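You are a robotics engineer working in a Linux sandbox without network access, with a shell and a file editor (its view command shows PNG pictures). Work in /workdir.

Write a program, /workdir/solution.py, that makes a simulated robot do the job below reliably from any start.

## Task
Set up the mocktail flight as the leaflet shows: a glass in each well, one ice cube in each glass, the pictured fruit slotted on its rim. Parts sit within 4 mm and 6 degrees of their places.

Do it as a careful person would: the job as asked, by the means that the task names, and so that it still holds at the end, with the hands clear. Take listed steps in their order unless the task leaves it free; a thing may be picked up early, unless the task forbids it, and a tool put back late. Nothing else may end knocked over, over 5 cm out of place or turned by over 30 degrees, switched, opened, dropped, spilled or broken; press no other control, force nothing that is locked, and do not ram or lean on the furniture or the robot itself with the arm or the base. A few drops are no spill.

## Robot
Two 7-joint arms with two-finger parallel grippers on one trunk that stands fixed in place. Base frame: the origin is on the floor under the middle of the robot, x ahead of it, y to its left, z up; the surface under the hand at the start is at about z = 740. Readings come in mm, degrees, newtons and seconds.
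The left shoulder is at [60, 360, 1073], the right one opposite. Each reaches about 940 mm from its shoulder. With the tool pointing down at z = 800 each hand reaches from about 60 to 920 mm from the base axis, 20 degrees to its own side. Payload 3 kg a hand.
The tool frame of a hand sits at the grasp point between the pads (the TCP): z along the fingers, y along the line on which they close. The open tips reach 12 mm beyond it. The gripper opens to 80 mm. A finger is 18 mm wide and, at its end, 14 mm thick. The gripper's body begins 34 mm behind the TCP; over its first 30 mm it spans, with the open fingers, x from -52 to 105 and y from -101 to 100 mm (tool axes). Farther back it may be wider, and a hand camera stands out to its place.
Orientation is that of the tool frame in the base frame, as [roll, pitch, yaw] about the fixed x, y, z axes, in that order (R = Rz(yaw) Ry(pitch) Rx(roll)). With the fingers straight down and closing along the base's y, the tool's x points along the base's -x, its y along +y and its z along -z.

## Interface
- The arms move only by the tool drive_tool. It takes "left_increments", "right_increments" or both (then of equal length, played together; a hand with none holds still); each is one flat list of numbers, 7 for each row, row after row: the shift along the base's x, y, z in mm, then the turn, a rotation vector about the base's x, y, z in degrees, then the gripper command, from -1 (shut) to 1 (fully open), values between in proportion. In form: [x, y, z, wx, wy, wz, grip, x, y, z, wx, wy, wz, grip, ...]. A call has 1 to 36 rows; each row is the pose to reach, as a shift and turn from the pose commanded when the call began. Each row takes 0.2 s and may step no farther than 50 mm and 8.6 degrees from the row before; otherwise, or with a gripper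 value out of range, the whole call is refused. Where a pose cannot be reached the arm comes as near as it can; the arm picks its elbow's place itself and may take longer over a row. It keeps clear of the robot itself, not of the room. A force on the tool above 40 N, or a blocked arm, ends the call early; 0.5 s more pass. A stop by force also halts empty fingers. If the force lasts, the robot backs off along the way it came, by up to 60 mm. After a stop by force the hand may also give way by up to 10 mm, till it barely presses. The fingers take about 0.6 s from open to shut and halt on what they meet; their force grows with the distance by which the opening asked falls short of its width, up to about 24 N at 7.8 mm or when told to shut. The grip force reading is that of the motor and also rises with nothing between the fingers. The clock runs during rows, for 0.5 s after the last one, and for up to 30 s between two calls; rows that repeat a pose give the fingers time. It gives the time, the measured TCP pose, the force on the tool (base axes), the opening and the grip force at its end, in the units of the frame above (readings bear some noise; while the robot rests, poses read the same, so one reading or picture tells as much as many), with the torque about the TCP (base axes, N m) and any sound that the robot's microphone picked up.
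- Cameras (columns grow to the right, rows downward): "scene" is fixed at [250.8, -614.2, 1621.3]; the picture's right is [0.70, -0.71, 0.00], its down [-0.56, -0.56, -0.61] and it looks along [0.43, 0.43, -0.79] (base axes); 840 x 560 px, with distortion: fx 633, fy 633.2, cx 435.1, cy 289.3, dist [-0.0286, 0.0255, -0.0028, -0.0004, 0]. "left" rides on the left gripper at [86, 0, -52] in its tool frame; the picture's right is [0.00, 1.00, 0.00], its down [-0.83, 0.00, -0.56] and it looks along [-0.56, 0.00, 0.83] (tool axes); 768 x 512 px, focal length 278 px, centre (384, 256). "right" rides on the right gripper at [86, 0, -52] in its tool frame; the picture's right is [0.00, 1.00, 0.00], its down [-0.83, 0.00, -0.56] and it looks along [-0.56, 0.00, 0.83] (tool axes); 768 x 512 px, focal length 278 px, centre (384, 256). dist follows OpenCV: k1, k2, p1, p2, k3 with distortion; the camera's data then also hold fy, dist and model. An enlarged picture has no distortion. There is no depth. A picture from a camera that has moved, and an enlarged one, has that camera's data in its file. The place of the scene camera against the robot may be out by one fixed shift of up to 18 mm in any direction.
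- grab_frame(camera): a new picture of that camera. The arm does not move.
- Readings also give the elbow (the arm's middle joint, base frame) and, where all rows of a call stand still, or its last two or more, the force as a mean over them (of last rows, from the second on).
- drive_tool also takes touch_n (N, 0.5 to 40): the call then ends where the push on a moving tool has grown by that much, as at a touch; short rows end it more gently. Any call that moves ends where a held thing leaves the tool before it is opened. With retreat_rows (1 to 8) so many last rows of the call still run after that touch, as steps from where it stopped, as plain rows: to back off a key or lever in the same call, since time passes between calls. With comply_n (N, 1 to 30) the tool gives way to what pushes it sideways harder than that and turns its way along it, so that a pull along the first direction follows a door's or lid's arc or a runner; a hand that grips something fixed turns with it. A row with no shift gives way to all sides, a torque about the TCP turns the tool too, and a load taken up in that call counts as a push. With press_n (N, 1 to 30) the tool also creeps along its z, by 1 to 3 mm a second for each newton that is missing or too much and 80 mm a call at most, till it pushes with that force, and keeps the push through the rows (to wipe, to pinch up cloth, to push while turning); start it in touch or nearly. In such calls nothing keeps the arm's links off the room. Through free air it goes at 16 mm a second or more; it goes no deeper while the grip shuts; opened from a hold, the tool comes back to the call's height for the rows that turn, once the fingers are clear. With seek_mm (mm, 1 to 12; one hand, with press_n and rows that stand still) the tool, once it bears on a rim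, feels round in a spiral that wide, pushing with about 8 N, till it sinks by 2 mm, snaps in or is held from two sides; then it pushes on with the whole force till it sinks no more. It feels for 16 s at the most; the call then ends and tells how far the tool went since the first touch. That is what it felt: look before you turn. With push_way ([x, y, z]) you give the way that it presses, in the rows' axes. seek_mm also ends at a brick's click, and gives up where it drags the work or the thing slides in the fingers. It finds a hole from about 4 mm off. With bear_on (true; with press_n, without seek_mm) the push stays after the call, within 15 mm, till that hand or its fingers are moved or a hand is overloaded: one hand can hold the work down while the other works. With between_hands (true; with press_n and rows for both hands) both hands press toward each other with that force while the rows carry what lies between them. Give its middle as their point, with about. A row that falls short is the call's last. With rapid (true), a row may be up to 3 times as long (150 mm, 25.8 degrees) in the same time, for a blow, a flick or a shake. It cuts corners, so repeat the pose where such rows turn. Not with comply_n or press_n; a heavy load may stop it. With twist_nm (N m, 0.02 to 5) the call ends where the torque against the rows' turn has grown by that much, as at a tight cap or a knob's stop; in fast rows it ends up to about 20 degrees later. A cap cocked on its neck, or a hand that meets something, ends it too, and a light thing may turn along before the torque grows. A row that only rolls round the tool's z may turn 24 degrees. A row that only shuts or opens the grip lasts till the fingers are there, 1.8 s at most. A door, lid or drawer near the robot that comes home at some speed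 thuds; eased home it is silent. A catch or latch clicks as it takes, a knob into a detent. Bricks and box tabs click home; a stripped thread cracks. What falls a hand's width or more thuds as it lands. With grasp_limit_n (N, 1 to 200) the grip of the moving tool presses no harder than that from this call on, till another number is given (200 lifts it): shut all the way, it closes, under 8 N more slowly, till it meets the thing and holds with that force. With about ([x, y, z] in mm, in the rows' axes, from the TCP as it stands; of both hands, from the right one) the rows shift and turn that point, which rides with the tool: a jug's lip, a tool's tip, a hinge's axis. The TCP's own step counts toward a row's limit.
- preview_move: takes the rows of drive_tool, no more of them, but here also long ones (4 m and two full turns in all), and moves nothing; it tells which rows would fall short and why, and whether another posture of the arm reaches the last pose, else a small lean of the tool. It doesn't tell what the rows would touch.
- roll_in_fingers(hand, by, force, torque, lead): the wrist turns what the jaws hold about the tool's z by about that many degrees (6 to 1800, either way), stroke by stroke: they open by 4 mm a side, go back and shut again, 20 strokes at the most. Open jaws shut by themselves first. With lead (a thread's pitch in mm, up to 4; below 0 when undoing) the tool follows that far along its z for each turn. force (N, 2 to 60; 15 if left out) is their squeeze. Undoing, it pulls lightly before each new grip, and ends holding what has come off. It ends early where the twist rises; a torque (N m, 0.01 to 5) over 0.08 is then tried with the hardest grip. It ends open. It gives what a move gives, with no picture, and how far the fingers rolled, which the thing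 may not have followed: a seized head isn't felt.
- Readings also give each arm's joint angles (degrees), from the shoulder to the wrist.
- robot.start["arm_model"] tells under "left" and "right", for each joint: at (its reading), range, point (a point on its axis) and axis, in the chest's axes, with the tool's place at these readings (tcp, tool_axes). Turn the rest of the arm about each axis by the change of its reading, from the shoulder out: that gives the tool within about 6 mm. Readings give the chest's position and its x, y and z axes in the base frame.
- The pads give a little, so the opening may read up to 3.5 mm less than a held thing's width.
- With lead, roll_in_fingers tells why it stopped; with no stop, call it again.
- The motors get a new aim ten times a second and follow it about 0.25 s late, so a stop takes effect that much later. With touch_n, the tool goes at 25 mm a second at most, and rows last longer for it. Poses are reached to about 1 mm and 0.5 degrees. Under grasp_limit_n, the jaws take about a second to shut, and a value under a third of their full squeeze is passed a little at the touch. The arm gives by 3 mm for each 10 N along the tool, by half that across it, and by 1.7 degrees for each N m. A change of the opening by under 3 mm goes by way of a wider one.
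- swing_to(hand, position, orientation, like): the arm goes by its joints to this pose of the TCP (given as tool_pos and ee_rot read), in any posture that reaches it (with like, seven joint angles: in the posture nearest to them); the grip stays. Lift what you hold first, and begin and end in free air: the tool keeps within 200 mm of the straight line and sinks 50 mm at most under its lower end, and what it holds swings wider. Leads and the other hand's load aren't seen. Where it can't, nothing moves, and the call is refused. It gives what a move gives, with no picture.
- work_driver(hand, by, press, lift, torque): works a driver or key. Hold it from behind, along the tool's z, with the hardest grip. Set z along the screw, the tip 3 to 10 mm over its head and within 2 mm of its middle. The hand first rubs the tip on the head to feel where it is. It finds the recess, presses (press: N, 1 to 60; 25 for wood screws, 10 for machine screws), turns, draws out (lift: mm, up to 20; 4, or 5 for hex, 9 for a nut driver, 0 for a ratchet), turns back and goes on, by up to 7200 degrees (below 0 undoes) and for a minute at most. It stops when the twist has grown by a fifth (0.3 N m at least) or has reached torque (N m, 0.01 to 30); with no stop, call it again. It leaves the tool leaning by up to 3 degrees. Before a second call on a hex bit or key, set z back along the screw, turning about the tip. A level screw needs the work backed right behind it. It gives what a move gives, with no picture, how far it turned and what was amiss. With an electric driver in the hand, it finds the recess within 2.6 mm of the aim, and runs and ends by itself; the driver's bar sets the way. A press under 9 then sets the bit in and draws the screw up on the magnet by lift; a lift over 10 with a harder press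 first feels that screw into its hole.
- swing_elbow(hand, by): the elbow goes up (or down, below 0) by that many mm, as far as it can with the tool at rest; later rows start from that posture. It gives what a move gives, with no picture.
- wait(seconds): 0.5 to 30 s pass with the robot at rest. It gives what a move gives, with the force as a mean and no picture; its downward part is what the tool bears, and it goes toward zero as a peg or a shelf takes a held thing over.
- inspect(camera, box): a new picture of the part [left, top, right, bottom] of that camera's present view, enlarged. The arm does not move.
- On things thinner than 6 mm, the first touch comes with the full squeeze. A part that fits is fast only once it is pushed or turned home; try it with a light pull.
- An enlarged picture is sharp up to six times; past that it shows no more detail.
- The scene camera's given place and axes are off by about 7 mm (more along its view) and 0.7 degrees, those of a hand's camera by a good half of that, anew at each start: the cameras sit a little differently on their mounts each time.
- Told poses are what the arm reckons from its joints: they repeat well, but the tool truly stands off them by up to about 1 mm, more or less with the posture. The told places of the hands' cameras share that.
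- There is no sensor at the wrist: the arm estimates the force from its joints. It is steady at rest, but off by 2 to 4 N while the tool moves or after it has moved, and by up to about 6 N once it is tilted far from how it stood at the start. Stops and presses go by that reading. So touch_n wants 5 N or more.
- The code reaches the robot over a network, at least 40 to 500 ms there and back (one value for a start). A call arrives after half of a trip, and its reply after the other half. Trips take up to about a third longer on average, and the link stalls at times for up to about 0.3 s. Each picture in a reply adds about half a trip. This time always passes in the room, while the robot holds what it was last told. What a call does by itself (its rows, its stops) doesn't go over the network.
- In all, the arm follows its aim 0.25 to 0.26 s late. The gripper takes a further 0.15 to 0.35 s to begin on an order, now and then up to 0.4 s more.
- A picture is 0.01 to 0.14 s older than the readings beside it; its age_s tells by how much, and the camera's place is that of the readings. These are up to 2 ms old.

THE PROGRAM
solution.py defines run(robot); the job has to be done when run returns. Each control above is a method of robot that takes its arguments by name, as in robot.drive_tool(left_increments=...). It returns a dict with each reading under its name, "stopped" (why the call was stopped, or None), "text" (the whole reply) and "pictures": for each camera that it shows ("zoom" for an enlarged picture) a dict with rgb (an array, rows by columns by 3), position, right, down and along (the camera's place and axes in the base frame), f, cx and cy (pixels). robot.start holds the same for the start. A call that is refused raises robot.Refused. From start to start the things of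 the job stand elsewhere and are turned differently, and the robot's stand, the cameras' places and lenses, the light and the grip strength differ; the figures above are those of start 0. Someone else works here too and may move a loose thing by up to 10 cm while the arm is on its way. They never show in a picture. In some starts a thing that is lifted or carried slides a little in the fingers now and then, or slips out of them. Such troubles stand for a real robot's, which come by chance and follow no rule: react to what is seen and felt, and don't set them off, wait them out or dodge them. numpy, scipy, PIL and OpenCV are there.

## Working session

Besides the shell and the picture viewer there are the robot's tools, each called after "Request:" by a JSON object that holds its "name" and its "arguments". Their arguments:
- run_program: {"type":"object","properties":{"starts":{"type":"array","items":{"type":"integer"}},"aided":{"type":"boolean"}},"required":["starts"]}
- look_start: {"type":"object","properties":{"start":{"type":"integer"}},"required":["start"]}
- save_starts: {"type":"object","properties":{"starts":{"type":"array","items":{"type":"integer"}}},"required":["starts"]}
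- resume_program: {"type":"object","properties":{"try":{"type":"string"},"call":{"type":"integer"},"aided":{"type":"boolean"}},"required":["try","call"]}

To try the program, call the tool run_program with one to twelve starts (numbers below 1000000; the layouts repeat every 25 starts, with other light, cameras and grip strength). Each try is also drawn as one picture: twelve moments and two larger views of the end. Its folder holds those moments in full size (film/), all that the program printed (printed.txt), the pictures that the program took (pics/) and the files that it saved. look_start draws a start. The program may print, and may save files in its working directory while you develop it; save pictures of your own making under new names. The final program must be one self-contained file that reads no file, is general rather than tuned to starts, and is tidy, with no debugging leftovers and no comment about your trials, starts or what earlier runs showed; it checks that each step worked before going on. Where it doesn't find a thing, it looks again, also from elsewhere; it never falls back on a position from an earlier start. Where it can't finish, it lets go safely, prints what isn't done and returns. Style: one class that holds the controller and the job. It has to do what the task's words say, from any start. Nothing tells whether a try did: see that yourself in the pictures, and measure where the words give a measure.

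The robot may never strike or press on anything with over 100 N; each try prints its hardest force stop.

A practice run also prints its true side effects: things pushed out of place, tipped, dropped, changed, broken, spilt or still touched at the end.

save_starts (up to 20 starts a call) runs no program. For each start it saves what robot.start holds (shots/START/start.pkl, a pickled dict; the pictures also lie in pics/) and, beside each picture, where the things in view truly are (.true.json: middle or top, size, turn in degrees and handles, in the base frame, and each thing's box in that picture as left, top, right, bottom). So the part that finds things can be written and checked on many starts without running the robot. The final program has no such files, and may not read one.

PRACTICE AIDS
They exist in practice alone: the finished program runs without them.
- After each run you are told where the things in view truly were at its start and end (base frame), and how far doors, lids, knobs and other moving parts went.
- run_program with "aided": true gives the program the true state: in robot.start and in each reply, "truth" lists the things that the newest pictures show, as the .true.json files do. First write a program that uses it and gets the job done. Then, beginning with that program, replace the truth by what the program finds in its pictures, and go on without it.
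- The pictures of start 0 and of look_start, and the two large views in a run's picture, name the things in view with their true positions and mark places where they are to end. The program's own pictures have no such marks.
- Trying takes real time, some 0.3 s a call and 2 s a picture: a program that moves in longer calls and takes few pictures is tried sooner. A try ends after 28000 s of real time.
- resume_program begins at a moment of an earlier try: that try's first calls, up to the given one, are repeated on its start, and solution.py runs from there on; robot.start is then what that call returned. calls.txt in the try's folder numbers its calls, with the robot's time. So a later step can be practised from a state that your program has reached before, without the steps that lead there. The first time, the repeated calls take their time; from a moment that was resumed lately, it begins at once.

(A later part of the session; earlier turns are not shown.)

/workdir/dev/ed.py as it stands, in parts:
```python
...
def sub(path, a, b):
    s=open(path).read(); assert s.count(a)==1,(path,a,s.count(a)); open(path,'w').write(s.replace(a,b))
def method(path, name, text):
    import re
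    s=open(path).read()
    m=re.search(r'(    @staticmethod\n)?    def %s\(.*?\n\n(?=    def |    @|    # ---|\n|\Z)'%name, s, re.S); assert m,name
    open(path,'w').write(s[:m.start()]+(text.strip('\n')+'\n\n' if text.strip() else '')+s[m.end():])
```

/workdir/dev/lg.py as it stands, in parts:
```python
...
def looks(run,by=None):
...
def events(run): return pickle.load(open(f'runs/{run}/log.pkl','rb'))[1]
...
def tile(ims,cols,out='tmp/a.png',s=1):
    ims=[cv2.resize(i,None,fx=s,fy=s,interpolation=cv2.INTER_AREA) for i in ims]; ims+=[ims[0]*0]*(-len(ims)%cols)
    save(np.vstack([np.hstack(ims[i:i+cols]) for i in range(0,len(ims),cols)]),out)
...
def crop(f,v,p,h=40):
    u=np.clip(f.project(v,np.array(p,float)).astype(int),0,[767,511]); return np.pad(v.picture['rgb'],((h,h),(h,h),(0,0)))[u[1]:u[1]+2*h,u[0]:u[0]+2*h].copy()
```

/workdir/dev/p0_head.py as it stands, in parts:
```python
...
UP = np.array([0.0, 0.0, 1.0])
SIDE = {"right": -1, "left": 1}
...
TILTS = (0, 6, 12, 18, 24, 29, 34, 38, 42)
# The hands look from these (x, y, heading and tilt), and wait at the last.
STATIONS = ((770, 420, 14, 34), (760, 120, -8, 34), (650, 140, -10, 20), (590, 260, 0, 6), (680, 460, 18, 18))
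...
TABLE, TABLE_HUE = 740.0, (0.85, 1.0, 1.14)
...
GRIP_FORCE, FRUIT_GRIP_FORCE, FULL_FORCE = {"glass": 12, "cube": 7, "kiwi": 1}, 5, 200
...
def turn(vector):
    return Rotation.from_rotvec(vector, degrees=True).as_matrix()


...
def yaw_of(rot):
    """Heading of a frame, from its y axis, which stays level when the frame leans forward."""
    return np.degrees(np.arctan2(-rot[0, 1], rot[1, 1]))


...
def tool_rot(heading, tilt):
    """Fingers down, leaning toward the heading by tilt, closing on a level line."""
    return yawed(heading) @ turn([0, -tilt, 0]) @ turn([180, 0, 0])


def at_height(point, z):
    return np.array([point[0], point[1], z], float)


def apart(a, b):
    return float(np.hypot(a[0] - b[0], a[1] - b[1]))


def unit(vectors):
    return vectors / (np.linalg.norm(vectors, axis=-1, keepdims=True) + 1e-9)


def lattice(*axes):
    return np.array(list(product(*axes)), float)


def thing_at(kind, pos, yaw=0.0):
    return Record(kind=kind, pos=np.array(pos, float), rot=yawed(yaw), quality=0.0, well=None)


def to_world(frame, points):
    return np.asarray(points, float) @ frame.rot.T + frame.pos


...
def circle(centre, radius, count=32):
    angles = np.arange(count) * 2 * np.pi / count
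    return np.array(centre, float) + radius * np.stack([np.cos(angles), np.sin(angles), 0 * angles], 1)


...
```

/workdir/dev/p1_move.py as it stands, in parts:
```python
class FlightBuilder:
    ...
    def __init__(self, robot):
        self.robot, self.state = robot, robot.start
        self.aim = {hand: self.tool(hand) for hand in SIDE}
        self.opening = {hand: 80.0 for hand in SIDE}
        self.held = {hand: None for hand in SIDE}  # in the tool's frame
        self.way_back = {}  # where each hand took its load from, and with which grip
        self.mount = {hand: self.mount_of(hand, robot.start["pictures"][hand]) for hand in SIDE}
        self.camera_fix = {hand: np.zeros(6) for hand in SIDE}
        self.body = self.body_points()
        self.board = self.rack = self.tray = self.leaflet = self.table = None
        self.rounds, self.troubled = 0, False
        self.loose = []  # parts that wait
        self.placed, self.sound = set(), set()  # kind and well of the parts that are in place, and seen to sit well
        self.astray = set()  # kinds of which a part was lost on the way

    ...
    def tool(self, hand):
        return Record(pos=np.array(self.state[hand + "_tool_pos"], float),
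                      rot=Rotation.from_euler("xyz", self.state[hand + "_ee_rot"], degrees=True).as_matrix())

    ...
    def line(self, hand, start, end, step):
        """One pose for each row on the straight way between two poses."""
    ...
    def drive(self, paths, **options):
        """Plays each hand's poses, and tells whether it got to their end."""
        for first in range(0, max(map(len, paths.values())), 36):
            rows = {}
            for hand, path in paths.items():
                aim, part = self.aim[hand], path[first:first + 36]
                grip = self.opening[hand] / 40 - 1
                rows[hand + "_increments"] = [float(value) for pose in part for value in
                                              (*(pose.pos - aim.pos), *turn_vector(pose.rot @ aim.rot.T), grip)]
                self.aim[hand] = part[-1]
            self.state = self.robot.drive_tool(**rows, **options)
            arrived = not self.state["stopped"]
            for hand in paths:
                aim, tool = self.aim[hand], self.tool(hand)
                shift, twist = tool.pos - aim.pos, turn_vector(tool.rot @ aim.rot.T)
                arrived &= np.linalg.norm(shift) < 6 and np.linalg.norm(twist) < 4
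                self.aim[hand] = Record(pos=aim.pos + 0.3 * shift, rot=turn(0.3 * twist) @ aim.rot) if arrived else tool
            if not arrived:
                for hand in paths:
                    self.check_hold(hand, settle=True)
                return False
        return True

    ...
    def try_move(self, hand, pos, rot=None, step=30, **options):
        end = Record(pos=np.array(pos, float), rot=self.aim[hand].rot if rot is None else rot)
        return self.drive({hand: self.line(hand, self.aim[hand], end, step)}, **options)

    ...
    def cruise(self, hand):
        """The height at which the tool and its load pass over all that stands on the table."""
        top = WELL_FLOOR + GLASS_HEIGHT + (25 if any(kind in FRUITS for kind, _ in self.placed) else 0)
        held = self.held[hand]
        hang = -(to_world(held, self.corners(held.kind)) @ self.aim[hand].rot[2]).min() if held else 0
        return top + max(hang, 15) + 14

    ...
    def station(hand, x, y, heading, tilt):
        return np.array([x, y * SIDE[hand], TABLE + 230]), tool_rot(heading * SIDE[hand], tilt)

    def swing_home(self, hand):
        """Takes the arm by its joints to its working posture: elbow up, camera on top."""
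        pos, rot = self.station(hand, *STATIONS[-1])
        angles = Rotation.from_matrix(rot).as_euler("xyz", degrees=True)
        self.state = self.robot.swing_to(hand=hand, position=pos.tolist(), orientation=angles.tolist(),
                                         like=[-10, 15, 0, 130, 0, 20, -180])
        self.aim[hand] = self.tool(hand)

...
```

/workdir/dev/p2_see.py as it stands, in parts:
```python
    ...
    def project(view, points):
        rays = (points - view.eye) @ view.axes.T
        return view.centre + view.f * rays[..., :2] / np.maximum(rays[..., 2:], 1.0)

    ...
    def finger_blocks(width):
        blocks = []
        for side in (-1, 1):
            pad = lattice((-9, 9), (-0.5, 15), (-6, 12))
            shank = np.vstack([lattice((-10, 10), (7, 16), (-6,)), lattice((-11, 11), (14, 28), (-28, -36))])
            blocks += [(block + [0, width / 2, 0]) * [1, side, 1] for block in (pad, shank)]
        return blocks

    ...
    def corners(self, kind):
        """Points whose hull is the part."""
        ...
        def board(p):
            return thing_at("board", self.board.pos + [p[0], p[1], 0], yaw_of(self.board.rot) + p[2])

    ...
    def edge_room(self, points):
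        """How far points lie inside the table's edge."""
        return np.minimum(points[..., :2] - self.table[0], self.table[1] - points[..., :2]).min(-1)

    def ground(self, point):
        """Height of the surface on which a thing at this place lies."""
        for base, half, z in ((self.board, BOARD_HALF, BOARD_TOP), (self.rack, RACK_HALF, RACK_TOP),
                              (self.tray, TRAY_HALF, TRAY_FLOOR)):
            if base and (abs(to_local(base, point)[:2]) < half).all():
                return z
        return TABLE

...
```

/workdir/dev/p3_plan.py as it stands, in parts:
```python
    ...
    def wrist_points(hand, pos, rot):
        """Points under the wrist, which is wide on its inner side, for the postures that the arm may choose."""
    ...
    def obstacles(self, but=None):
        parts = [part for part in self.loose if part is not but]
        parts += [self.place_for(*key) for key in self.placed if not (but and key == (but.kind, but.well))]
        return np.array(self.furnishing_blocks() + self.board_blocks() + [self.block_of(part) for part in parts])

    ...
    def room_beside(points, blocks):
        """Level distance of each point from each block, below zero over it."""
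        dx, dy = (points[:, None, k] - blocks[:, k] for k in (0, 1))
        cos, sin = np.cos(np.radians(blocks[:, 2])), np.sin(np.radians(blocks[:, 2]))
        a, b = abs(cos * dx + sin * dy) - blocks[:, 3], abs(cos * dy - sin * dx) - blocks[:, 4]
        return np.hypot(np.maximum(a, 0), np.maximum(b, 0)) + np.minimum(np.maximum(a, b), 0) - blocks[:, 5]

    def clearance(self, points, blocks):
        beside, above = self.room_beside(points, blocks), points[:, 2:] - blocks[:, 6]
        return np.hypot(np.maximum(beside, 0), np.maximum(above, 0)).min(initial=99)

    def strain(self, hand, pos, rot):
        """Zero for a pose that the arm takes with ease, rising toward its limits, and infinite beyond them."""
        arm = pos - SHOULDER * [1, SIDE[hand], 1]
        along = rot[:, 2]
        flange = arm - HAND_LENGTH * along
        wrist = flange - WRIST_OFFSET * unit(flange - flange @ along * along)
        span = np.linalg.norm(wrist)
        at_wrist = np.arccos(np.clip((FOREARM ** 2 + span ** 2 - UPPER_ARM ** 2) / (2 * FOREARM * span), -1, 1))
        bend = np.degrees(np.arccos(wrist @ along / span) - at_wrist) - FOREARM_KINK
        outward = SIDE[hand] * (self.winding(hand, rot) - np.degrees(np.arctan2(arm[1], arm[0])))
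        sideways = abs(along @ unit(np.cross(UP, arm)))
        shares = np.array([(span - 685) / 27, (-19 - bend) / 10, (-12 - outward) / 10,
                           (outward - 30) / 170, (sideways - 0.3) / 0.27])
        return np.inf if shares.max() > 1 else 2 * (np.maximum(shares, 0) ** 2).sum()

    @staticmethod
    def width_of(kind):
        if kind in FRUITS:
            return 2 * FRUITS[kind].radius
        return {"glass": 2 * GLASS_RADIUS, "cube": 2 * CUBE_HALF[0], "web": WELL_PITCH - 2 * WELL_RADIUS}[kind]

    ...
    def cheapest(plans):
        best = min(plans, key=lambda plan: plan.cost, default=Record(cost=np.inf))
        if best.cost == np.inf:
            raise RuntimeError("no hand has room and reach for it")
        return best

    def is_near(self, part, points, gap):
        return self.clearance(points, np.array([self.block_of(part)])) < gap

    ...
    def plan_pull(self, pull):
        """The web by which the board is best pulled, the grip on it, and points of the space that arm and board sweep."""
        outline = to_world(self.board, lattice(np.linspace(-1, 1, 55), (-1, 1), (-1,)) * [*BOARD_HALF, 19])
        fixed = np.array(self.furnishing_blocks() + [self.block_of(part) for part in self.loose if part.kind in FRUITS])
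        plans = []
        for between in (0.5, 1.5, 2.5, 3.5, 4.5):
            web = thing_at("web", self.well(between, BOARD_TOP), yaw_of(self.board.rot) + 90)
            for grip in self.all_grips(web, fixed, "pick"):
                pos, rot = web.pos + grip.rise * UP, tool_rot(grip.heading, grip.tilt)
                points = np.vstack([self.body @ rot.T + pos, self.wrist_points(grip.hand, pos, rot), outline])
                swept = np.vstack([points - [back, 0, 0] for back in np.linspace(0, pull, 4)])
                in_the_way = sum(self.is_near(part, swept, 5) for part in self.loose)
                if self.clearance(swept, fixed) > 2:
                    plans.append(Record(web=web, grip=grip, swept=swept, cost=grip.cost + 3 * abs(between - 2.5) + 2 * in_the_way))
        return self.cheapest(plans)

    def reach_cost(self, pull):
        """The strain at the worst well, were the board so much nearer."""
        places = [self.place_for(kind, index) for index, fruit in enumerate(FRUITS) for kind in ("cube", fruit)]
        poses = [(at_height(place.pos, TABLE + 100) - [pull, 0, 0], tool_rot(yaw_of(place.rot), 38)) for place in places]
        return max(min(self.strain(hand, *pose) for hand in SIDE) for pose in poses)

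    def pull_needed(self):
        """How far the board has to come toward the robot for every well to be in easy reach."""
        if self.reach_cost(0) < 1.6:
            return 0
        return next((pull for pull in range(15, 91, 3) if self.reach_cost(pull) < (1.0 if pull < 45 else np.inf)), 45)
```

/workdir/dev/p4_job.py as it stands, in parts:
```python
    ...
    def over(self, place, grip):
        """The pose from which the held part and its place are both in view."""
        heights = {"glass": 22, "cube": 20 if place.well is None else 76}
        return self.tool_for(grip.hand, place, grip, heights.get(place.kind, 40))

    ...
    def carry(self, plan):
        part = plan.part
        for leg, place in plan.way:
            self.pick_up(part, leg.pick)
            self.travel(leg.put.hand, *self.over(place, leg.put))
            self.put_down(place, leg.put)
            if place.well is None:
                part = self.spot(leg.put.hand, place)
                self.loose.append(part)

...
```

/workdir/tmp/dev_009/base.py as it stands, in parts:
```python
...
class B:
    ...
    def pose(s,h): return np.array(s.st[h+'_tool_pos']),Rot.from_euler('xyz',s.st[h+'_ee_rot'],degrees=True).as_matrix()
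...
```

```bash
cd /workdir; cat dev/ld.py dev/ed.py dev/fk.py dev/rs.py dev/xs.py; python3 - <<'E'
exec(open('dev/lg.py').read())
for f,v in looks('028_start19'):
    if f.loose: break
print(f.board.pos,f.rack.pos,yaw_of(f.rack.rot),f.pull_needed())
for p in range(9,50,3):
    try: pl=f.plan_pull(p); s=f'{pl.web.pos.round()} {pl.grip}'
    except RuntimeError as e: s='none'
    print(p,round(f.reach_cost(p),2),s)
for r in sorted(glob.glob('runs/02[78]_*')):
    for f,v in looks(r[5:],['spot']):
        print(r,f.table.round().tolist(),f.pull_needed(),round(f.reach_cost(0),2)); break
E
```

```text
import sys,time; sys.path.insert(0,'dev')
from util import logs,pickle,save
import glob,os
exec(''.join(open(f).read() for f in sorted(glob.glob('dev/p[0-9]_*.py'))))
F=FlightBuilder
g,XS=pickle.load(open('tmp/ba.pkl','rb'))
np.set_printoptions(suppress=True,precision=1,linewidth=200)
def toolof(f,h,p):
    rot=turn(turn_vector(np.array([p['right'],p['down'],p['along']]).T@f.mount[h].rot.T)); return Record(pos=np.array(p['position'])-rot@f.mount[h].pos,rot=rot)
def scenes(which=None,cls=F):
  for s,L,T in logs():
    if which and s not in which: continue
    f=cls.__new__(cls); f.camera_fix={'left':XS[s][3:9],'right':XS[s][9:]}; f.mount={}; f.body=f.body_points(); f.placed=set()
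    for p in L:
        if p['tag']=='D':
            o,R=p['pose']; f.mount[p['hand']]=Record(pos=R.T@(p['position']-o),rot=R.T@np.array([p['right'],p['down'],p['along']]).T)
    f.board=thing_at('board',[*XS[s][:2],760],XS[s][2])
    yield s,f,[f.make_view(p['hand'],p,toolof(f,p['hand'],p),80) for p in L if p['tag'] in 'ABCD'],T
H,M,S,P,J='dev/p0_head.py','dev/p1_move.py','dev/p2_see.py','dev/p3_plan.py','dev/p4_job.py'
def sub(path, a, b):
    s=open(path).read(); assert s.count(a)==1,(path,a,s.count(a)); open(path,'w').write(s.replace(a,b))
def method(path, name, text):
    import re
    s=open(path).read()
    m=re.search(r'(    @staticmethod\n)?    def %s\(.*?\n\n(?=    def |    @|    # ---|\n|\Z)'%name, s, re.S); assert m,name
    open(path,'w').write(s[:m.start()]+(text.strip('\n')+'\n\n' if text.strip() else '')+s[m.end():])
ARM=pickle.load(open(glob.glob('shots/*/start.pkl')[0],'rb'))['arm_model']
def fk(h,q):
    m=ARM[h]; R=np.eye(3); t=np.zeros(3); P=[];A=[]
    for k in range(7):
        p=R@m['point'][k]+t; a=R@m['axis'][k]; P.append(p+[0,0,1073.2]); A.append(a)
        D=turn(a*(q[k]-m['at'][k])); R=D@R; t=D@(t-p)+p
    return np.array(P),np.array(A),R@m['tcp']+t+[0,0,1073.2]
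# rs.py RUN N : state at look N -> dev/xs.py ; resume at the drive call printed
import sys,pickle,base64
L,E=pickle.load(open(f'runs/{sys.argv[1]}/log.pkl','rb'))
l=[l for l in L if l['n']==int(sys.argv[2])][0]
open('dev/xs.py','w').write(f'''

class Debug(Debug):
    def __init__(s, robot):
        import base64
        s.log, s.troubles, s.robot, s.state = [], 0, robot, robot.start
        s.astray, s.sound = set(), set()
        vars(s).update(pickle.loads(base64.b64decode({base64.b64encode(l["state"])!r})))
        s.body = s.body_points(); robot.n = {l["n"]-1}
''')
print('resume at',max(e[0] for e in E if e[0]<l['n']))


class Debug(Debug):
    def __init__(s, robot):
        import base64
        s.log, s.troubles, s.robot, s.state = [], 0, robot, robot.start
        s.astray, s.sound = set(), set()
        vars(s).update(pickle.loads(base64.b64decode(b'gASVhhMAAAAAAAB9lCiMCHRyb3VibGVzlEsBjANhaW2UfZQojAVyaWdodJSMBXR5cGVzlIwPU2ltcGxlTmFtZXNwYWNllJOUKVKUfZQojANwb3OUjBZudW1weS5fY29yZS5tdWx0aWFycmF5lIwMX3JlY29uc3RydWN0lJOUjAVudW1weZSMB25kYXJyYXmUk5RLAIWUQwFilIeUUpQoSwFLA4WUaA6MBWR0eXBllJOUjAJmOJSJiIeUUpQoSwOMATyUTk5OSv////9K/////0sAdJRiiUMYAAAAAABAhUCPwvUoXMN8wDMzMzMzUY5AlHSUYowDcm90lGgNaBBLAIWUaBKHlFKUKEsBSwNLA4aUaBqJQ0gHRoGngvXsP+6nSzBFvNO/bXG9zhHD0j+XbqRjBMnSv9Y0Qc7IcO6/Tpd/qkszuL9UU9//m7bTP4L6Vir/TkC/UCQbjLNx7r+UdJRidWKMBGxlZnSUaAcpUpR9lChoCmgNaBBLAIWUaBKHlFKUKEsBSwOFlGgaiUMYkpyGGwmziUA/AEO0l5o2QArXo3A98IpAlHSUYmgfaA1oEEsAhZRoEoeUUpQoSwFLA0sDhpRoGolDSFe2p8l3duo/gs3HrFPLsT8++UfVsNrhP91CEIMCAK4/SE3CiCzs778+nGZFcyqjPy4VD6nx5OE/Z2v61KdyXD/rsXXSb4fqv5R0lGJ1YnWMB29wZW5pbmeUfZQoaARHQFQAAAAAAABoJkdAVAAAAAAAAHWMBGhlbGSUfZQoaAROaCZOdYwId2F5X2JhY2uUfZQoaARoBylSlH2UKIwEa2luZJSMBGN1YmWUaApoDWgQSwCFlGgSh5RSlChLAUsDhZRoGolDGO6gNMOYBIRAIygutipChcCgGhjUkX6HQJR0lGJoH2gNaBBLAIWUaBKHlFKUKEsBSwNLA4aUaBqJQ0jgATLVtabtP33gHKUpEdg/AAAAAAAAAAB94BylKRHYv+ABMtW1pu0/AAAAAAAAAAAAAAAAAAAAAAAAAAAAAAAAAAAAAAAA8D+UdJRijAdxdWFsaXR5lEcAAAAAAAAAAIwEd2VsbJROdWJoBylSlH2UKIwEaGFuZJRoBIwHaGVhZGluZ5RoC4wGc2NhbGFylJOUaBpDCAylcXFkrzXAlIaUUpSMBHRpbHSUSyaMBHJpc2WUaFJoGkMIDgzykoH+I0CUhpRSlGg1aFJoGkMIAAAAAACAQECUhpRSlIwEY29zdJRoUmgaQwhERjEUm7TiP5SGlFKUdWKGlGgmaAcpUpR9lChoPYwFZ2xhc3OUaApoDWgQSwCFlGgSh5RSlChLAUsDhZRoGolDGHNm9z0CBotAkNooPQdUOUAAzX5Cvd+JQJR0lGJoH2gNaBBLAIWUaBKHlFKUKEsBSwNLA4aUaBqJQ0irTFjoerbrP////////98/AAAAAAAAAAD////////fv6tMWOh6tus/AAAAAAAAAAAAAAAAAAAAAAAAAAAAAAAAAAAAAAAA8D+UdJRiaEtH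AAAAAAAAAABoTEsCdWJoBylSlH2UKGhPaCZoUEri////aFZLJmhXSvz///9oNUdAUEAAAAAAAGheaFJoGkMIGYPwx1331D+UhpRSlHVihpR1jAVtb3VudJR9lChoBGgHKVKUfZQoaApoDWgQSwCFlGgSh5RSlChLAUsDhZRoGolDGAAAAAAAgFVAAAAAAAAAAAAAAAAAAABKwJR0lGJoH2gNaBBLAIWUaBKHlFKUKEsBSwNLA4aUaBqJQ0jhHxzr4jYav6abxCCwcuq/iGNd3EYD4r8AAAAAAADwP4BFHOviNjo/Cz0c6+I2Sr8ox39Iv31NP4hjXdxGA+K/ppvEILBy6j+UdJRijAFmlEdAcVzMzMzMzYwEc2l6ZZRoDWgQSwCFlGgSh5RSlChLAUsChZRoGolDEAAAAAAAAIhAAAAAAAAAgECUdJRidWJoJmgHKVKUfZQoaApofmgfaA1oEEsAhZRoEoeUUpQoSwFLA0sDhpRoGolDSFNa/LAs2Sk/74Hx3qlz6r9u02XS/gHivwAAAAAAAPA/QHGjAbwFUj/2MlUwKqlTv20CsRtXOFo/btNl0v4B4r/vgfHeqXPqP5R0lGJoiEdAcVzMzMzMzWiJaA1oEEsAhZRoEoeUUpQoSwFLAoWUaBqJQxAAAAAAAACIQAAAAAAAAIBAlHSUYnVidYwKY2FtZXJhX2ZpeJR9lChoBGgNaBBLAIWUaBKHlFKUKEsBSwaFlGgaiUMwHFYa9C9cBsBiWONmkN/pv5cw0kndthxAOGolTY13wL8RTDOkFJ3Mv3GDlN6IhdC/lHSUYmgmaA1oEEsAhZRoEoeUUpQoSwFLBoWUaBqJQzCo5nkmfpQFwBNNMnsBngXAP9H2++Uw/L9vNfh6RrHWv9bwBIq8tKS/On/bInU/17+UdJRidYwFYm9hcmSUaAcpUpR9lChoPWisaApoDWgQSwCFlGgSh5RSlChLAUsDhZRoGolDGOXUViWghYpA8xtJqRzBM8Df6IquKcaHQJR0lGJoH2gNaBBLAIWUaBKHlFKUKEsBSwNLA4aUaBqJQ0hQsY1wJm6xP/qeaFL97O8/UPGDA8qvtT79aGdS/ezvvxekhnAmbrE/PlkulcfQ0j6LLmW+GWfSPpeypfq+wrq+lYD+////7z+UdJRiaExOjARzZWVulGhSaBpDCEyEJwXJn9c/lIaUUpRoS2hSaBpDCMPaN6x9w+o/lIaUUpR1YowEcmFja5RoBylSlH2UKGg9aMJoCmgNaBBLAIWUaBKHlFKUKEsBSwOFlGgaiUMY5dE4VOljhEC1tWg9aTZxwP4RxkoAYIdAlHSUYmgfaA1oEEsAhZRoEoeUUpQoSwFLA0sDhpRoGolDSDPmHYP29e8/MdIY2lhWqb+IjI1JkqGXvj4rG9pYVqk/65Ucg/b17z9nkvK16FXSPtTuymIiK4I+es+ha95i0r6erf7////vP5R0lGJoTE5ou2hSaBpDCAAAAAAAAPA/lIaUUpRoS2hSaBpDCLq5ubm5ueE/lIaUUpR1YowEdHJheZRoBylSlH2UKGg9aNdoCmgNaBBLAIWUaBKHlFKUKEsBSwOFlGgaiUMYAAAAAAAwgkAAAAAAAABPwAAAAAAAYIdAlHSUYmgfaA1oEEsAhZRoEoeUUpQoSwFLA0sDhpRoGolDSAAAAAAAALA8AAAAAAAA8D8AAAAAAAAAAAAAAAAAAPC/AAAAAAAAsDwAAAAAAAAAAAAAAAAAAAAAAAAAAAAAAAAAAAAAAADwP5R0lGJoS0c/1Nu8IAAAAGhMTnVijAdsZWFmbGV0lGgHKVKUfZQoaD1o5mgKaA1oEEsAhZRoEoeUUpQoSwFLA4WUaBqJQxjUYhs/LVaOQAAAAAAAADTAAAAAAABgh0CUdJRiaB9oDWgQSwCFlGgSh5RSlChLAUsDSwOGlGgaiUNI4dDeCKD97z+2b5D6uKeYPwAAAAAAAAAAtm+Q+rinmL/h0N4IoP3vPwAAAAAAAAAAAAAAAAAAAAAAAAAAAAAAAP///////+8/lHSUYmhLRwAAAAAAAAAAaExOjApoYWxmX3dpZHRolEdAa0Kw6U9sRXVijAV0YWJsZZRoDWgQSwCFlGgSh5RSlChLAUsKSwKGlGgXjAJmNJSJiIeUUpQoSwNoG05OTkr/////Sv////9LAHSUYolDUACAAEQAAJxCAAACRAAAFEQAgAJEAIAURACAfUQAgBREAMCERAAAFEQAwItEAIAERADAi0QAAOrDAAB3RACARMQAgAJEAIBExACAAEQAADBClHSUYowGcm91bmRzlEsCjAh0cm91YmxlZJSJjAVsb29zZZRdlChoBylSlH2UKGg9jAlwaW5lYXBwbGWUaApoDWgQSwCFlGgSh5RSlChL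AUsDhZRoGolDGBLPzQ45f4VAG+IVf3sYccAmSdgAAKCIQJR0lGJoH2gNaBBLAIWUaBKHlFKUKEsBSwNLA4aUaBqJQ0ig42ntEPfvPx1ORyi456e/cU7Z+fWdcr6vakcouOenP6/Fae0Q9+8/kN2GUIXgtT5KGvpXxwdCPrwM0RVS6LW+/+H/////7z+UdJRiaExOaLtoUmgaQwgAAAAAAADwP5SGlFKUaEtoUmgaQwh00UUXXXTtP5SGlFKUdWJoBylSlH2UKGg9jAZvcmFuZ2WUaApoDWgQSwCFlGgSh5RSlChLAUsDhZRoGolDGM9fOLIlXoNAdNp8RBakdsDY4b3v/5+IQJR0lGJoH2gNaBBLAIWUaBKHlFKUKEsBSwNLA4aUaBqJQ0isGeOas/HvP+jN0f/FPK6/Nq5rgUl4B77mzdH/xTyuP6YZ45qz8e8/iQA6Z7spZD4V8M737mMavgGoVFhEJmS++P//////7z+UdJRiaExOaLtoUmgaQwgAAAAAAADwP5SGlFKUaEtoUmgaQwghhBBCCCHsP5SGlFKUdWJoBylSlH2UKGg9jARsaW1llGgKaA1oEEsAhZRoEoeUUpQoSwFLA4WUaBqJQxjJVmAbzmCFQC2b5MWhpGfAzPlJAgCgiECUdJRiaB9oDWgQSwCFlGgSh5RSlChLAUsDSwOGlGgaiUNImI2wTZLx7z81Ck7z31+uvyCfEI/x89K+PzJM899frj9l9bFNkvHvP9RfosNPcJW+//EVY7//0j6qDg+bTklrPv6W/v///+8/lHSUYmhMTmi7aFJoGkMIAAAAAAAA8D+UhpRSlGhLaFJoGkMIAAAAAACA7D+UhpRSlHViaAcpUpR9lChoPYwEa2l3aZRoCmgNaBBLAIWUaBKHlFKUKEsBSwOFlGgaiUMYNqtx9ko/g0CPbtYHzlRxwApABt3/n4hAlHSUYmgfaA1oEEsAhZRoEoeUUpQoSwFLA0sDhpRoGolDSG3WJ00J9+8/mxMKeOjxp78La+/xGP24Pl50CXjo8ac/E/0nTQn37z9PmBBoXxeOPtfywZQhI7m+whsix4i1hL4X2P/////vP5R0lGJoTE5ou2hSaBpDCAAAAAAAAPA/lIaUUpRoS2hSaBpDCEqf9Emf9Ok/lIaUUpR1YmgHKVKUfZQoaD2MBWxlbW9ulGgKaA1oEEsAhZRoEoeUUpQoSwFLA4WUaBqJQxiIpqrJXp2FQOByU4NOd3bAbdG/DQCgiECUdJRiaB9oDWgQSwCFlGgSh5RSlChLAUsDSwOGlGgaiUNIS/o4/qH47z8CjS6rjrWlvxJQzyKFz3U+x5Iuq461pT8a+jj+ofjvP37TxRe5TIG+a2DxmO9SdL6xbx7wHL+BPpf//////+8/lHSUYmhMTmi7aFJoGkMIAAAAAAAA8D+UhpRSlGhLaFJoGkMI3/SmN73p7T+UhpRSlHViaAcpUpR9lChoPYwKd2F0ZXJtZWxvbpRoCmgNaBBLAIWUaBKHlFKUKEsBSwOFlGgaiUMY7EctgXIfg0Bi/C0u+RNowFkVQuP/n4hAlHSUYmgfaA1oEEsAhZRoEoeUUpQoSwFLA0sDhpRoGolDSEPY/VC8+O8/eFiFiqeOpb9gXlKbk3G9PgxEioqnjqU/Tu/9ULz47z98xQGKaxu1vp2BEBBjh7y+Tjb1lf1Ttj74rf/////vP5R0lGJoTE5ou2hSaBpDCAAAAAAAAPA/lIaUUpRoS2hSaBpDCFVVVVVVVe0/lIaUUpR1YmgHKVKUfZQoaD1oPmgKaA1oEEsAhZRoEoeUUpQoSwFLA4WUaBqJQxhLNhTEVIyIQENEfUGUboLAhWW8KwBwh0CUdJRiaB9oDWgQSwCFlGgSh5RSlChLAUsDSwOGlGgaiUNI4CzwG5HW6z8mhZE51I/fv6pGPhANLpy+Z1iROdSP3z+sJfAbkdbrP0dKeQVWEbK+1j48BOgTrj4MjvSOu3yoPn7o/////+8/lHSUYmhMTmi7aFJoGkMIAAAAAAAA8D+UhpRSlGhLaFJoGkMIAAAAAAAA8D+UhpRSlHViaAcpUpR9lChoPWg+aApoDWgQSwCFlGgSh5RSlChLAUsDhZRoGolDGFCb07QuRYpAV8g7XtH3fMDZrXY8AHCHQJR0lGJoH2gNaBBLAIWUaBKHlFKUKEsBSwNLA4aUaBqJQ0hYllcrLvPvPwYXwYrmoaw/6b6qf+5tuD6YSsGK5qGsv4S7Vysu8+8/QVzQWrLhVz7tx/qBzV64vhy0gA/S0Xu+s9r/////7z+UdJRiaExOaLtoUmgaQwgAAAAAAADwP5SGlFKUaEtoUmgaQwgAAAAAAADwP5SGlFKUdWJoBylSlH2UKGg9aD5oCmgNaBBLAIWUaBKHlFKU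KEsBSwOFlGgaiUMYaJv0aN3xi0CQOMDDRVd6wIBHNCQAcIdAlHSUYmgfaA1oEEsAhZRoEoeUUpQoSwFLA0sDhpRoGolDSFNN/Xg54+0/dvnzHRre1j8BFlc+yQuhPuvz8x0a3ta/J1L9eDnj7T+M3lX5czKQvs/Pi1d/0KK+FkHweZCSZz5w+v/////vP5R0lGJoTE5ou2hSaBpDCAAAAAAAAPA/lIaUUpRoS2hSaBpDCAAAAAAAAPA/lIaUUpR1YmWMBnBsYWNlZJSPlChoZUsAhpRoPksChpRoZUsDhpRoPksBhpRoZUsChpRoPksAhpRoZUsFhpRoZUsEhpRoZUsBhpSQdS4=')))
        s.body = s.body_points(); robot.n = 250
[888.5  68.7 760. ] [ 723.2 -100.6  748. ] -7.352290604939804 36Traceback (most recent call last):
  File "<stdin>", line 6, in <module>
  File "<string>", line 1054, in plan_pull
  File "<string>", line 941, in all_grips
AttributeError: 'FlightBuilder' object has no attribute 'body'
```

```bash
cd /workdir; sed -i "s/^F=FlightBuilder/F=FlightBuilder; F.body=F.body_points()/" dev/ld.py; python3 - <<'E'
exec(open('dev/lg.py').read())
for f,v in looks('028_start19'):
    if f.loose: break
for p in range(9,50,3):
    try: pl=f.plan_pull(p); s=f'{pl.web.pos.round()} {pl.grip.hand} {pl.grip.tilt} {pl.cost:.1f}'
    except RuntimeError as e: s='none'
    print(p,round(f.reach_cost(p),2),s)
for r in sorted(glob.glob('runs/02[78]_*')):
    for f,v in looks(r[5:],['spot','pull_board']):
        print(r[5:],f.table.round().tolist(),f.pull_needed(),round(f.reach_cost(0),2)); break
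E
```

```text
9 inf [912. 156. 760.] left 38 6.7
12 inf [916. 244. 760.] left 29 7.3
15 inf [916. 244. 760.] left 29 7.3
18 inf [916. 244. 760.] left 29 7.3
21 inf [916. 244. 760.] left 29 7.3
24 inf [916. 244. 760.] left 29 7.3
27 inf [916. 244. 760.] left 29 7.3
30 1.64 none
33 1.3 none
36 1.0 none
39 0.74 none
42 0.52 none
45 0.34 none
48 0.2 none
027_start100 [[518.0, -740.0], [1118.0, 642.0]] 0 0.0
027_start103 [[566.0, -592.0], [1118.0, 786.0]] 30 inf
027_start104 [[516.0, -690.0], [1118.0, 690.0]] 0 0.28
027_start106 [[516.0, -690.0], [1118.0, 688.0]] 0 0.0
027_start109 [[516.0, -692.0], [1118.0, 690.0]] 15 inf
027_start110 [[566.0, -594.0], [1118.0, 786.0]] 39 inf
027_start112 [[516.0, -788.0], [1118.0, 592.0]] 0 0.87
027_start114 [[516.0, -788.0], [1118.0, 592.0]] 0 0.05
027_start80 [[518.0, -740.0], [1118.0, 642.0]] 0 0.0
027_start83 [[516.0, -788.0], [1118.0, 594.0]] 0 0.0
027_start86 [[516.0, -738.0], [1118.0, 642.0]] 0 0.15
027_start88 [[516.0, -692.0], [1118.0, 690.0]] 21 inf
028_start15 [[566.0, -740.0], [1118.0, 642.0]] 15 inf
028_start16 [[516.0, -690.0], [1118.0, 690.0]] 0 0.15
028_start17 [[518.0, -788.0], [1118.0, 592.0]] 0 0.0
028_start18 [[516.0, -788.0], [1118.0, 594.0]] 0 0.42
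028_start20 [[516.0, -738.0], [1116.0, 640.0]] 0 0.01
028_start21 [[516.0, -642.0], [1118.0, 738.0]] 0 0.0
028_start22 [[516.0, -788.0], [1118.0, 592.0]] 18 inf
028_start23 [[516.0, -594.0], [1118.0, 786.0]] 0 0.72
028_start24 [[518.0, -642.0], [1118.0, 736.0]] 0 0.01
```

```bash
cd /workdir; python3 - <<'E'
exec(open('dev/lg.py').read())
ims=[]
for f,v in looks('028_start16'):
    if 109<v.n<200 and v.by=='look_round' and v.hand=='left':
        u=f.project(v,np.array([805,550,766.]))
        if 0<u[0]<768 and 0<u[1]<512: ims.append(cv2.resize(crop(f,v,[805,550,766],60),None,fx=2.5,fy=2.5,interpolation=cv2.INTER_CUBIC))
ims=ims[:8]
for f,v in looks('027_start83'):
    if 475<v.n<500 and v.by=='look_round' and v.hand=='right':
        u=f.project(v,np.array([545,-219,751.]))
        if 0<u[0]<768 and 0<u[1]<512 and len(ims)<12 and v.tool.pos[1]<-130 or len(ims)==9: ims.append(cv2.resize(crop(f,v,[545,-219,751],60),None,fx=2.5,fy=2.5,interpolation=cv2.INTER_CUBIC))
tile(ims,4)
E
```

```text
(no output)
```

View /workdir/tmp/a.png

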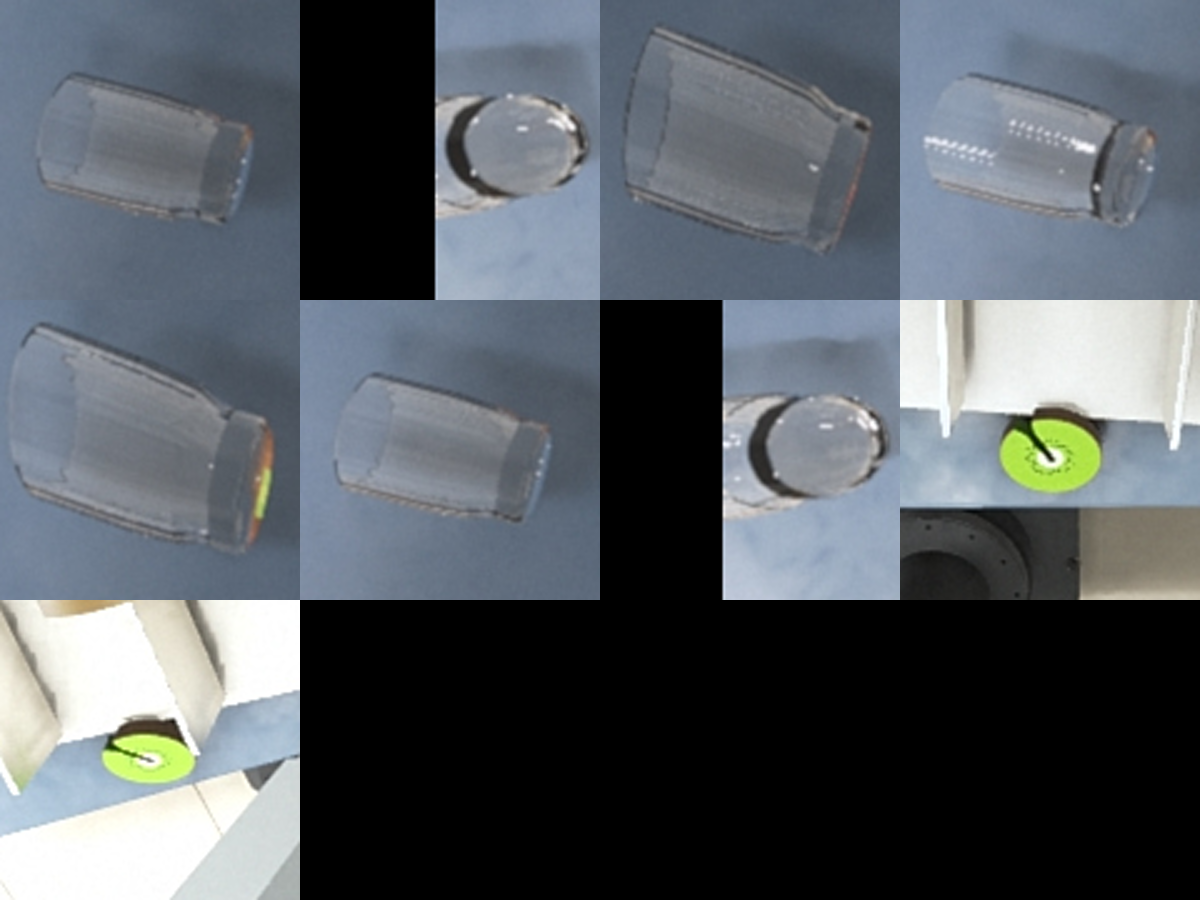

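```bash
cd /workdir; mkdir -p bak; cp dev/p*.py bak/; grep -h "not where it was" runs/*/printed.txt | sed 's/.*: //' | sort | uniq -c
python3 - <<'E'
exec(open('dev/ed.py').read())
sub(P,'''                points = np.vstack([self.body @ rot.T + pos, self.wrist_points(grip.hand, pos, rot), outline])
                swept = np.vstack([points - [back, 0, 0] for back in np.linspace(0, pull, 4)])
                in_the_way = sum(self.is_near(part, swept, 5) for part in self.loose)
                if self.clearance(swept, fixed) > 2:
''','''                arm = swept_by(np.vstack([self.body @ rot.T + pos, self.wrist_points(grip.hand, pos, rot)]))
                swept = np.vstack([arm, swept_by(outline)])
                in_the_way = sum(self.is_near(part, swept, 5) for part in self.loose)
                if self.clearance(arm, fixed) > 2:
''')
sub(P,'''        outline = to_world(self.board, lattice(np.linspace(-1, 1, 55)''','''        def swept_by(points):
            return np.vstack([points - [back, 0, 0] for back in np.linspace(0, pull, 4)])

        outline = to_world(self.board, lattice(np.linspace(-1, 1, 55)''')
sub(M,'''        pos, rot = self.station(hand, *STATIONS[-1])
        if np.linalg.norm(self.aim[hand].pos - pos) > 10:
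''','''        """Takes the hand to its end of the table."""
        x, y, heading, tilt = STATIONS[-1]
        farther = 0 if self.table is None else np.clip(max(SIDE[hand] * self.table[:, 1]) - 125 - y, 0, 120)
        pos, rot = self.station(hand, x, y + farther, heading + farther / 15, tilt)
        if np.linalg.norm(self.aim[hand].pos - pos) > 10:
''')
sub(M,'''                self.aim[hand] = Record(pos=aim.pos + 0.3 * shift, rot=turn(0.3 * twist) @ aim.rot) if arrived else tool
''','''                self.aim[hand] = Record(pos=aim.pos + 0.3 * shift, rot=turn(0.3 * twist) @ aim.rot) if arrived else tool
                if not (arrived or self.state["stopped"]):
                    self.unreached[hand].append(aim)
''')
sub(H,'''        self.way_back = {}''','''        self.unreached = {hand: [] for hand in SIDE}  # poses of which the arms have fallen short
        self.way_back = {}''')
sub(P,'''        return np.inf if shares.max() > 1 else 2 * (np.maximum(shares, 0) ** 2).sum()
''','''        failures = sum(1 + np.allclose(pose.rot, rot, atol=0.1) for pose in self.unreached[hand] if apart(pose.pos, pos) < 40)
        return np.inf if shares.max() > 1 else 2 * (np.maximum(shares, 0) ** 2).sum() + 3 * failures
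''')
sub(H,"# The hands look from these (x, y, heading and tilt), and wait at the last.","# The hands look from these (x, y, heading and tilt), and wait near the last.")
E
sed -i "s/^F=FlightBuilder; /F=FlightBuilder; F.unreached={'left':[],'right':[]}; /" dev/ld.py
grep -n -B14 "does not go down" runs/028_start23/dbg.txt | grep -v check_board | cut -c1-200;  python3 - <<'E'
exec(open('dev/lg.py').read())
for n,h,kw,o in events('028_start23'):
    if kw.get('touch_n')==6 and n<130: print(n,h,o[h+'_tool_pos'],o[h+'_contact_force'],o[h+'_joint angles'],(o['stopped'] or '')[:90])
E
```

```text
      1     raise RuntimeError(f"the {part.kind} is not where it was")
     14 the board is not where it was
     38 the cube is not where it was
     38 the glass is not where it was
15-  45 SITS glass 5 d[-1.3  0.3  0.3] a0.0 q0.96
16-45 t119 PICK_UP glass [674. 127. 815.] right h12 t38 rise-4 c0.3
17-  47 spot glass q0.97 s1.00 [675.2 125.6 814.8] y-0.4 l0.0 moved[ 0.8 -1.1 -0.2]
18-  w51.4 q[  55.   56.  -22.   88.  -29.    6. -117.]
19-  54 load_shown glass q0.84 s0.72 [872.6 -19.8 846.3] y29.9 l0.8 moved[ 0.7  0.3 -1.4]
20-  54 load_shown glass q0.83 s0.72 [872.7 -19.8 846.4] y29.9 l0.3 moved[ 0.7  0.2 -1.3]
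23-  62 load_shown glass q0.79 s0.76 [871.3 -20.8 846.6] y30.4 l3.9 moved[-0.2 -0.3 -1.7]
26-  70 load_shown glass q0.80 s0.75 [871.9 -20.4 848.2] y30.1 l3.8 moved[0.2 0.2 0.3]
29:** glass for well 5: it does not go down into its place
41 right [869.6, -108.5, 823.0] [-1.2, -0.5, 4.1] [19.4, 64.4, -2.8, 63.1, -15.6, 25.7, -148.4] 
59 right [871.2, -21.6, 828.6] [-0.5, -2.2, 0.8] [11.4, 72.3, 18.2, 55.6, -20.1, 16.6, -181.1] stopped in row 5 (right hand): the force on the tool changed by as much as was asked; the 
67 right [871.7, -20.8, 836.2] [1.5, 0.0, -0.3] [9.0, 72.3, 22.4, 56.0, -18.9, 17.0, -183.2] stopped in row 3 (right hand): the force on the tool changed by as much as was asked; the 
75 right [871.4, -21.1, 836.4] [3.7, -2.3, 0.5] [7.8, 73.2, 25.3, 54.2, -17.8, 21.2, -185.0] stopped in row 3 (right hand): the force on the tool changed by as much as was asked; the 
84 right [674.5, 126.2, 818.6] [2.6, -0.1, 1.5] [48.7, 53.4, -14.9, 89.8, -28.3, 3.5, -118.6] stopped in row 5 (right hand): the force on the tool changed by as much as was asked; the 
125 right [872.6, -20.9, 822.7] [2.9, -3.0, 1.9] [10.1, 74.3, 21.0, 53.4, -25.0, 17.7, -178.7] Traceback (most recent call last):
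  File "<stdin>", line 28, in <module>
  File "<string>", line 3, in sub
AssertionError: ('dev/p0_head.py', '        self.way_back = {}', 0)
```

```bash
cd /workdir; python3 - <<'E'
exec(open('dev/ed.py').read())
sub(M,'''        self.way_back = {}''','''        self.unreached = {hand: [] for hand in SIDE}  # poses of which the arms have fallen short
        self.way_back = {}''')
sub(H,"# The hands look from these (x, y, heading and tilt), and wait at the last.","# The hands look from these (x, y, heading and tilt), and wait near the last.")
sub(P,'''    def is_near(self, part, points, gap):''','''    def passing_heights(self, poses, points_at, blocks):
        """For each pose of the tool, its least height at which the points that go with it pass over the blocks."""
        heights = []
        for pose in poses:
            points = points_at(pose)
            lifts = (blocks[:, 6] + 12 - points[:, 2:])[self.room_beside(points, blocks) < 12]
            heights.append(pose.pos[2] + lifts.max(initial=-np.inf))
        return np.array(heights)

    def low_path(self, hand, end):
        """Poses that carry the load no higher than need be, and round what is in the way rather than over it."""
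        start, held, blocks = self.aim[hand], self.held[hand], self.obstacles()
        load = np.vstack([to_world(held, self.corners(held.kind)), *self.finger_blocks(self.width_of(held.kind))])
        floor, middle = min(start.pos[2], end.pos[2]), self.line(hand, start, end, 1)
        ways = []
        for share, aside in product((0.25, 0.5, 0.75), (0, -40, 40, -80, 80, -130, 130)):
            via = middle[int(share * len(middle))]
            via = Record(pos=via.pos + aside * unit(np.cross(UP, end.pos - start.pos)), rot=via.rot)
            poses = [start, *self.line(hand, start, via, 20), *self.line(hand, via, end, 20)]
            lifts = np.maximum(self.passing_heights(poses, lambda pose: to_world(pose, load), blocks) - floor, 0)
            risks = [(self.ground(pose.pos) > TABLE) + 3 * (self.edge_room(pose.pos) < 50)
                     + min(self.strain(hand, pose.pos, pose.rot), 50) for pose in poses]
            length = apart(start.pos, via.pos) + apart(via.pos, end.pos)
            ways.append(Record(poses=poses, cost=length * np.mean(1 + lifts / 12 + risks)))
        poses = self.cheapest(ways).poses
        heights = maximum_filter(self.passing_heights(poses, lambda pose: np.vstack(
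            [to_world(pose, load), to_world(pose, self.body), self.wrist_points(hand, pose.pos, pose.rot)]), blocks), 3)
        ramps = heights - 20 * abs(np.subtract.outer(*[np.arange(len(poses))] * 2))
        stops = [Record(pos=at_height(pose.pos, z), rot=pose.rot) for pose, z in zip(poses, ramps.max(1, initial=floor))]
        return [pose for a, b in zip([start, *stops], [*stops, end]) for pose in self.line(hand, a, b, 22)]

    def is_near(self, part, points, gap):''')
sub(J,'''            self.travel(leg.put.hand, *self.over(place, leg.put))
''','''            self.convey(leg.put.hand, *self.over(place, leg.put))
''')
method(M,'travel','''
    def follow(self, hand, path, **options):
        """Plays a long path, with a second go at its end if the arm falls a little short of that."""
        if self.drive({hand: path}, **options):
            return
        end = path[-1]
        if self.state["stopped"] or apart(self.aim[hand].pos, end.pos) > 20 or not self.try_move(hand, end.pos, end.rot, step=5):
            raise RuntimeError(f"the {hand} hand did not get there ({self.state['stopped'] or 'out of reach'})")

    def travel(self, hand, pos, rot):
        """Goes up clear of everything, across, and down to the pose."""
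        start, height = self.aim[hand], self.cruise(hand)
        stops = [start, Record(pos=at_height(start.pos, max(height, start.pos[2])), rot=start.rot),
                 Record(pos=at_height(pos, max(height, pos[2])), rot=rot), Record(pos=np.array(pos, float), rot=rot)]
        steps = (18, 30 if self.held[hand] else 45, 22)
        path = [pose for a, b, step in zip(stops, stops[1:], steps) for pose in (*self.line(hand, a, b, step), b)]
        self.follow(hand, path, **({} if self.held[hand] else {"grasp_limit_n": FULL_FORCE}))

    def convey(self, hand, pos, rot):
        self.follow(hand, self.low_path(hand, Record(pos=pos, rot=rot)))
''')
E
cat > dev/rt.py <<'E'
exec(open('dev/lg.py').read())
import matplotlib; matplotlib.use('Agg'); import matplotlib.pyplot as plt
E
python3 -c "import matplotlib" ; cat > dev/rt.py <<'E'
exec(open('dev/lg.py').read())
ims=[]
for run in sys.argv[1:]:
    im=np.full((300,660,3),255,np.uint8); U=lambda p:(int((620-p[1])/2),int((1040-p[0])/2)); last=None; out=[]
    for f,v in looks(run,['look_at_load']):
        h=v.hand; src,grip=f.way_back[h]; end=f.aim[h]
        if apart(src.pos,end.pos)<60 or (last is not None and apart(last,src.pos)<1): continue
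        if last is None:
            for b in f.obstacles():
                if b[6]>900: continue
                if b[5]: cv2.circle(im,U(b),13,(0,0,0))
                else: cv2.polylines(im,[np.array([U(to_world(thing_at('',[b[0],b[1],0],b[2]),[x*b[3],y*b[4],0])) for x,y in((1,1),(1,-1),(-1,-1),(-1,1))])],True,(150,150,150))
        last=src.pos
        f.aim[h]=Record(pos=src.pos+(grip.rise+36)*UP,rot=tool_rot(yaw_of(src.rot),grip.tilt)); t=time.time()
        P=f.low_path(h,end); z=np.array([p.pos[2] for p in P])-f.aim[h].pos[2]
        out.append(f'{src.kind[:2]}{len(P)}:{(z>12).sum()}/{z.max():.0f}')
        for p,zz in zip(P,z): cv2.circle(im,U(p.pos),3 if zz>12 else 1,{'glass':(255,0,0),'cube':(0,0,255)}.get(src.kind,(0,160,0)),-1)
    print(run,f'{time.time()-t:.1f}s',*out); ims.append(im)
tile(ims,2)
E
OMP_NUM_THREADS=1 python3 dev/rt.py 028_start15 028_start16 028_start17 028_start18 028_start23 028_start24
```

```text
028_start15 0.1s gl19:0/-3 gl30:0/-2 gl16:0/-3 gl24:0/-2 gl15:0/-3 gl10:0/-3 cu37:0/8 cu19:9/61 cu28:0/9 cu16:9/61 cu29:0/-3 cu15:10/62 cu23:10/61 cu26:22/60 cu20:11/58 wa22:7/47 le12:3/13 le20:7/44 li25:7/44 or20:7/46 ki20:7/44 pi15:8/46
028_start16 0.1s gl25:0/-4 gl19:0/-3 gl24:0/-3 gl19:0/-3 gl26:0/-3 cu38:20/61 cu28:0/2 cu15:9/61 cu30:14/62 cu21:10/63 cu32:10/62 wa23:7/47 le12:3/14 le21:7/44 or22:7/46 ki22:12/44 pi18:7/46
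028_start17 0.2s gl20:0/-3 gl15:0/-3 gl18:0/-3 gl10:0/-3 gl22:0/-3 gl27:0/-3 cu43:5/22 cu21:10/62 cu33:0/8 cu19:10/62 cu43:30/61 cu29:9/62 cu25:10/61 cu28:10/58 wa21:7/46 li14:8/45 le14:3/17 le21:8/44 ki8:0/4 ki26:7/45 or12:0/7 or29:8/46 pi8:0/6 pi32:8/47
028_start18 0.1s gl25:0/-2 gl27:0/-3 gl22:0/-3 gl12:0/-2 gl23:0/-3 gl22:0/-2 cu25:9/62 cu41:28/63 cu33:17/62 cu41:39/63 cu23:10/58 cu23:22/62 wa22:7/47 le23:10/45 li24:7/46 or19:7/46 ki19:7/45 pi15:8/46
028_start23 0.1s gl27:12/44 gl16:0/-3 gl16:0/-2 gl18:0/-3 gl22:0/-4 gl13:0/-3 gl20:0/-3 cu45:20/62 cu47:24/62 cu39:16/37 cu24:10/62 cu29:0/4 cu13:10/63 cu20:13/63 cu17:10/62 wa23:7/45 li25:7/44 le25:10/43 ki21:7/44 or21:12/48 pi18:7/46
028_start24 0.1s gl27:0/-3 gl16:0/-2 gl18:0/-3 gl20:0/-2 gl22:0/-3 gl21:0/-4 cu41:10/62 cu33:14/33 cu23:10/62 cu38:16/61 cu21:10/62 cu32:24/57 cu22:17/62 cu23:22/62 wa22:7/46 li24:7/46 le12:6/14 le18:7/44 or18:11/44 ki18:7/44 pi12:8/46Traceback (most recent call last):
  File "<string>", line 1, in <module>
    import matplotlib
ModuleNotFoundError: No module named 'matplotlib'
```

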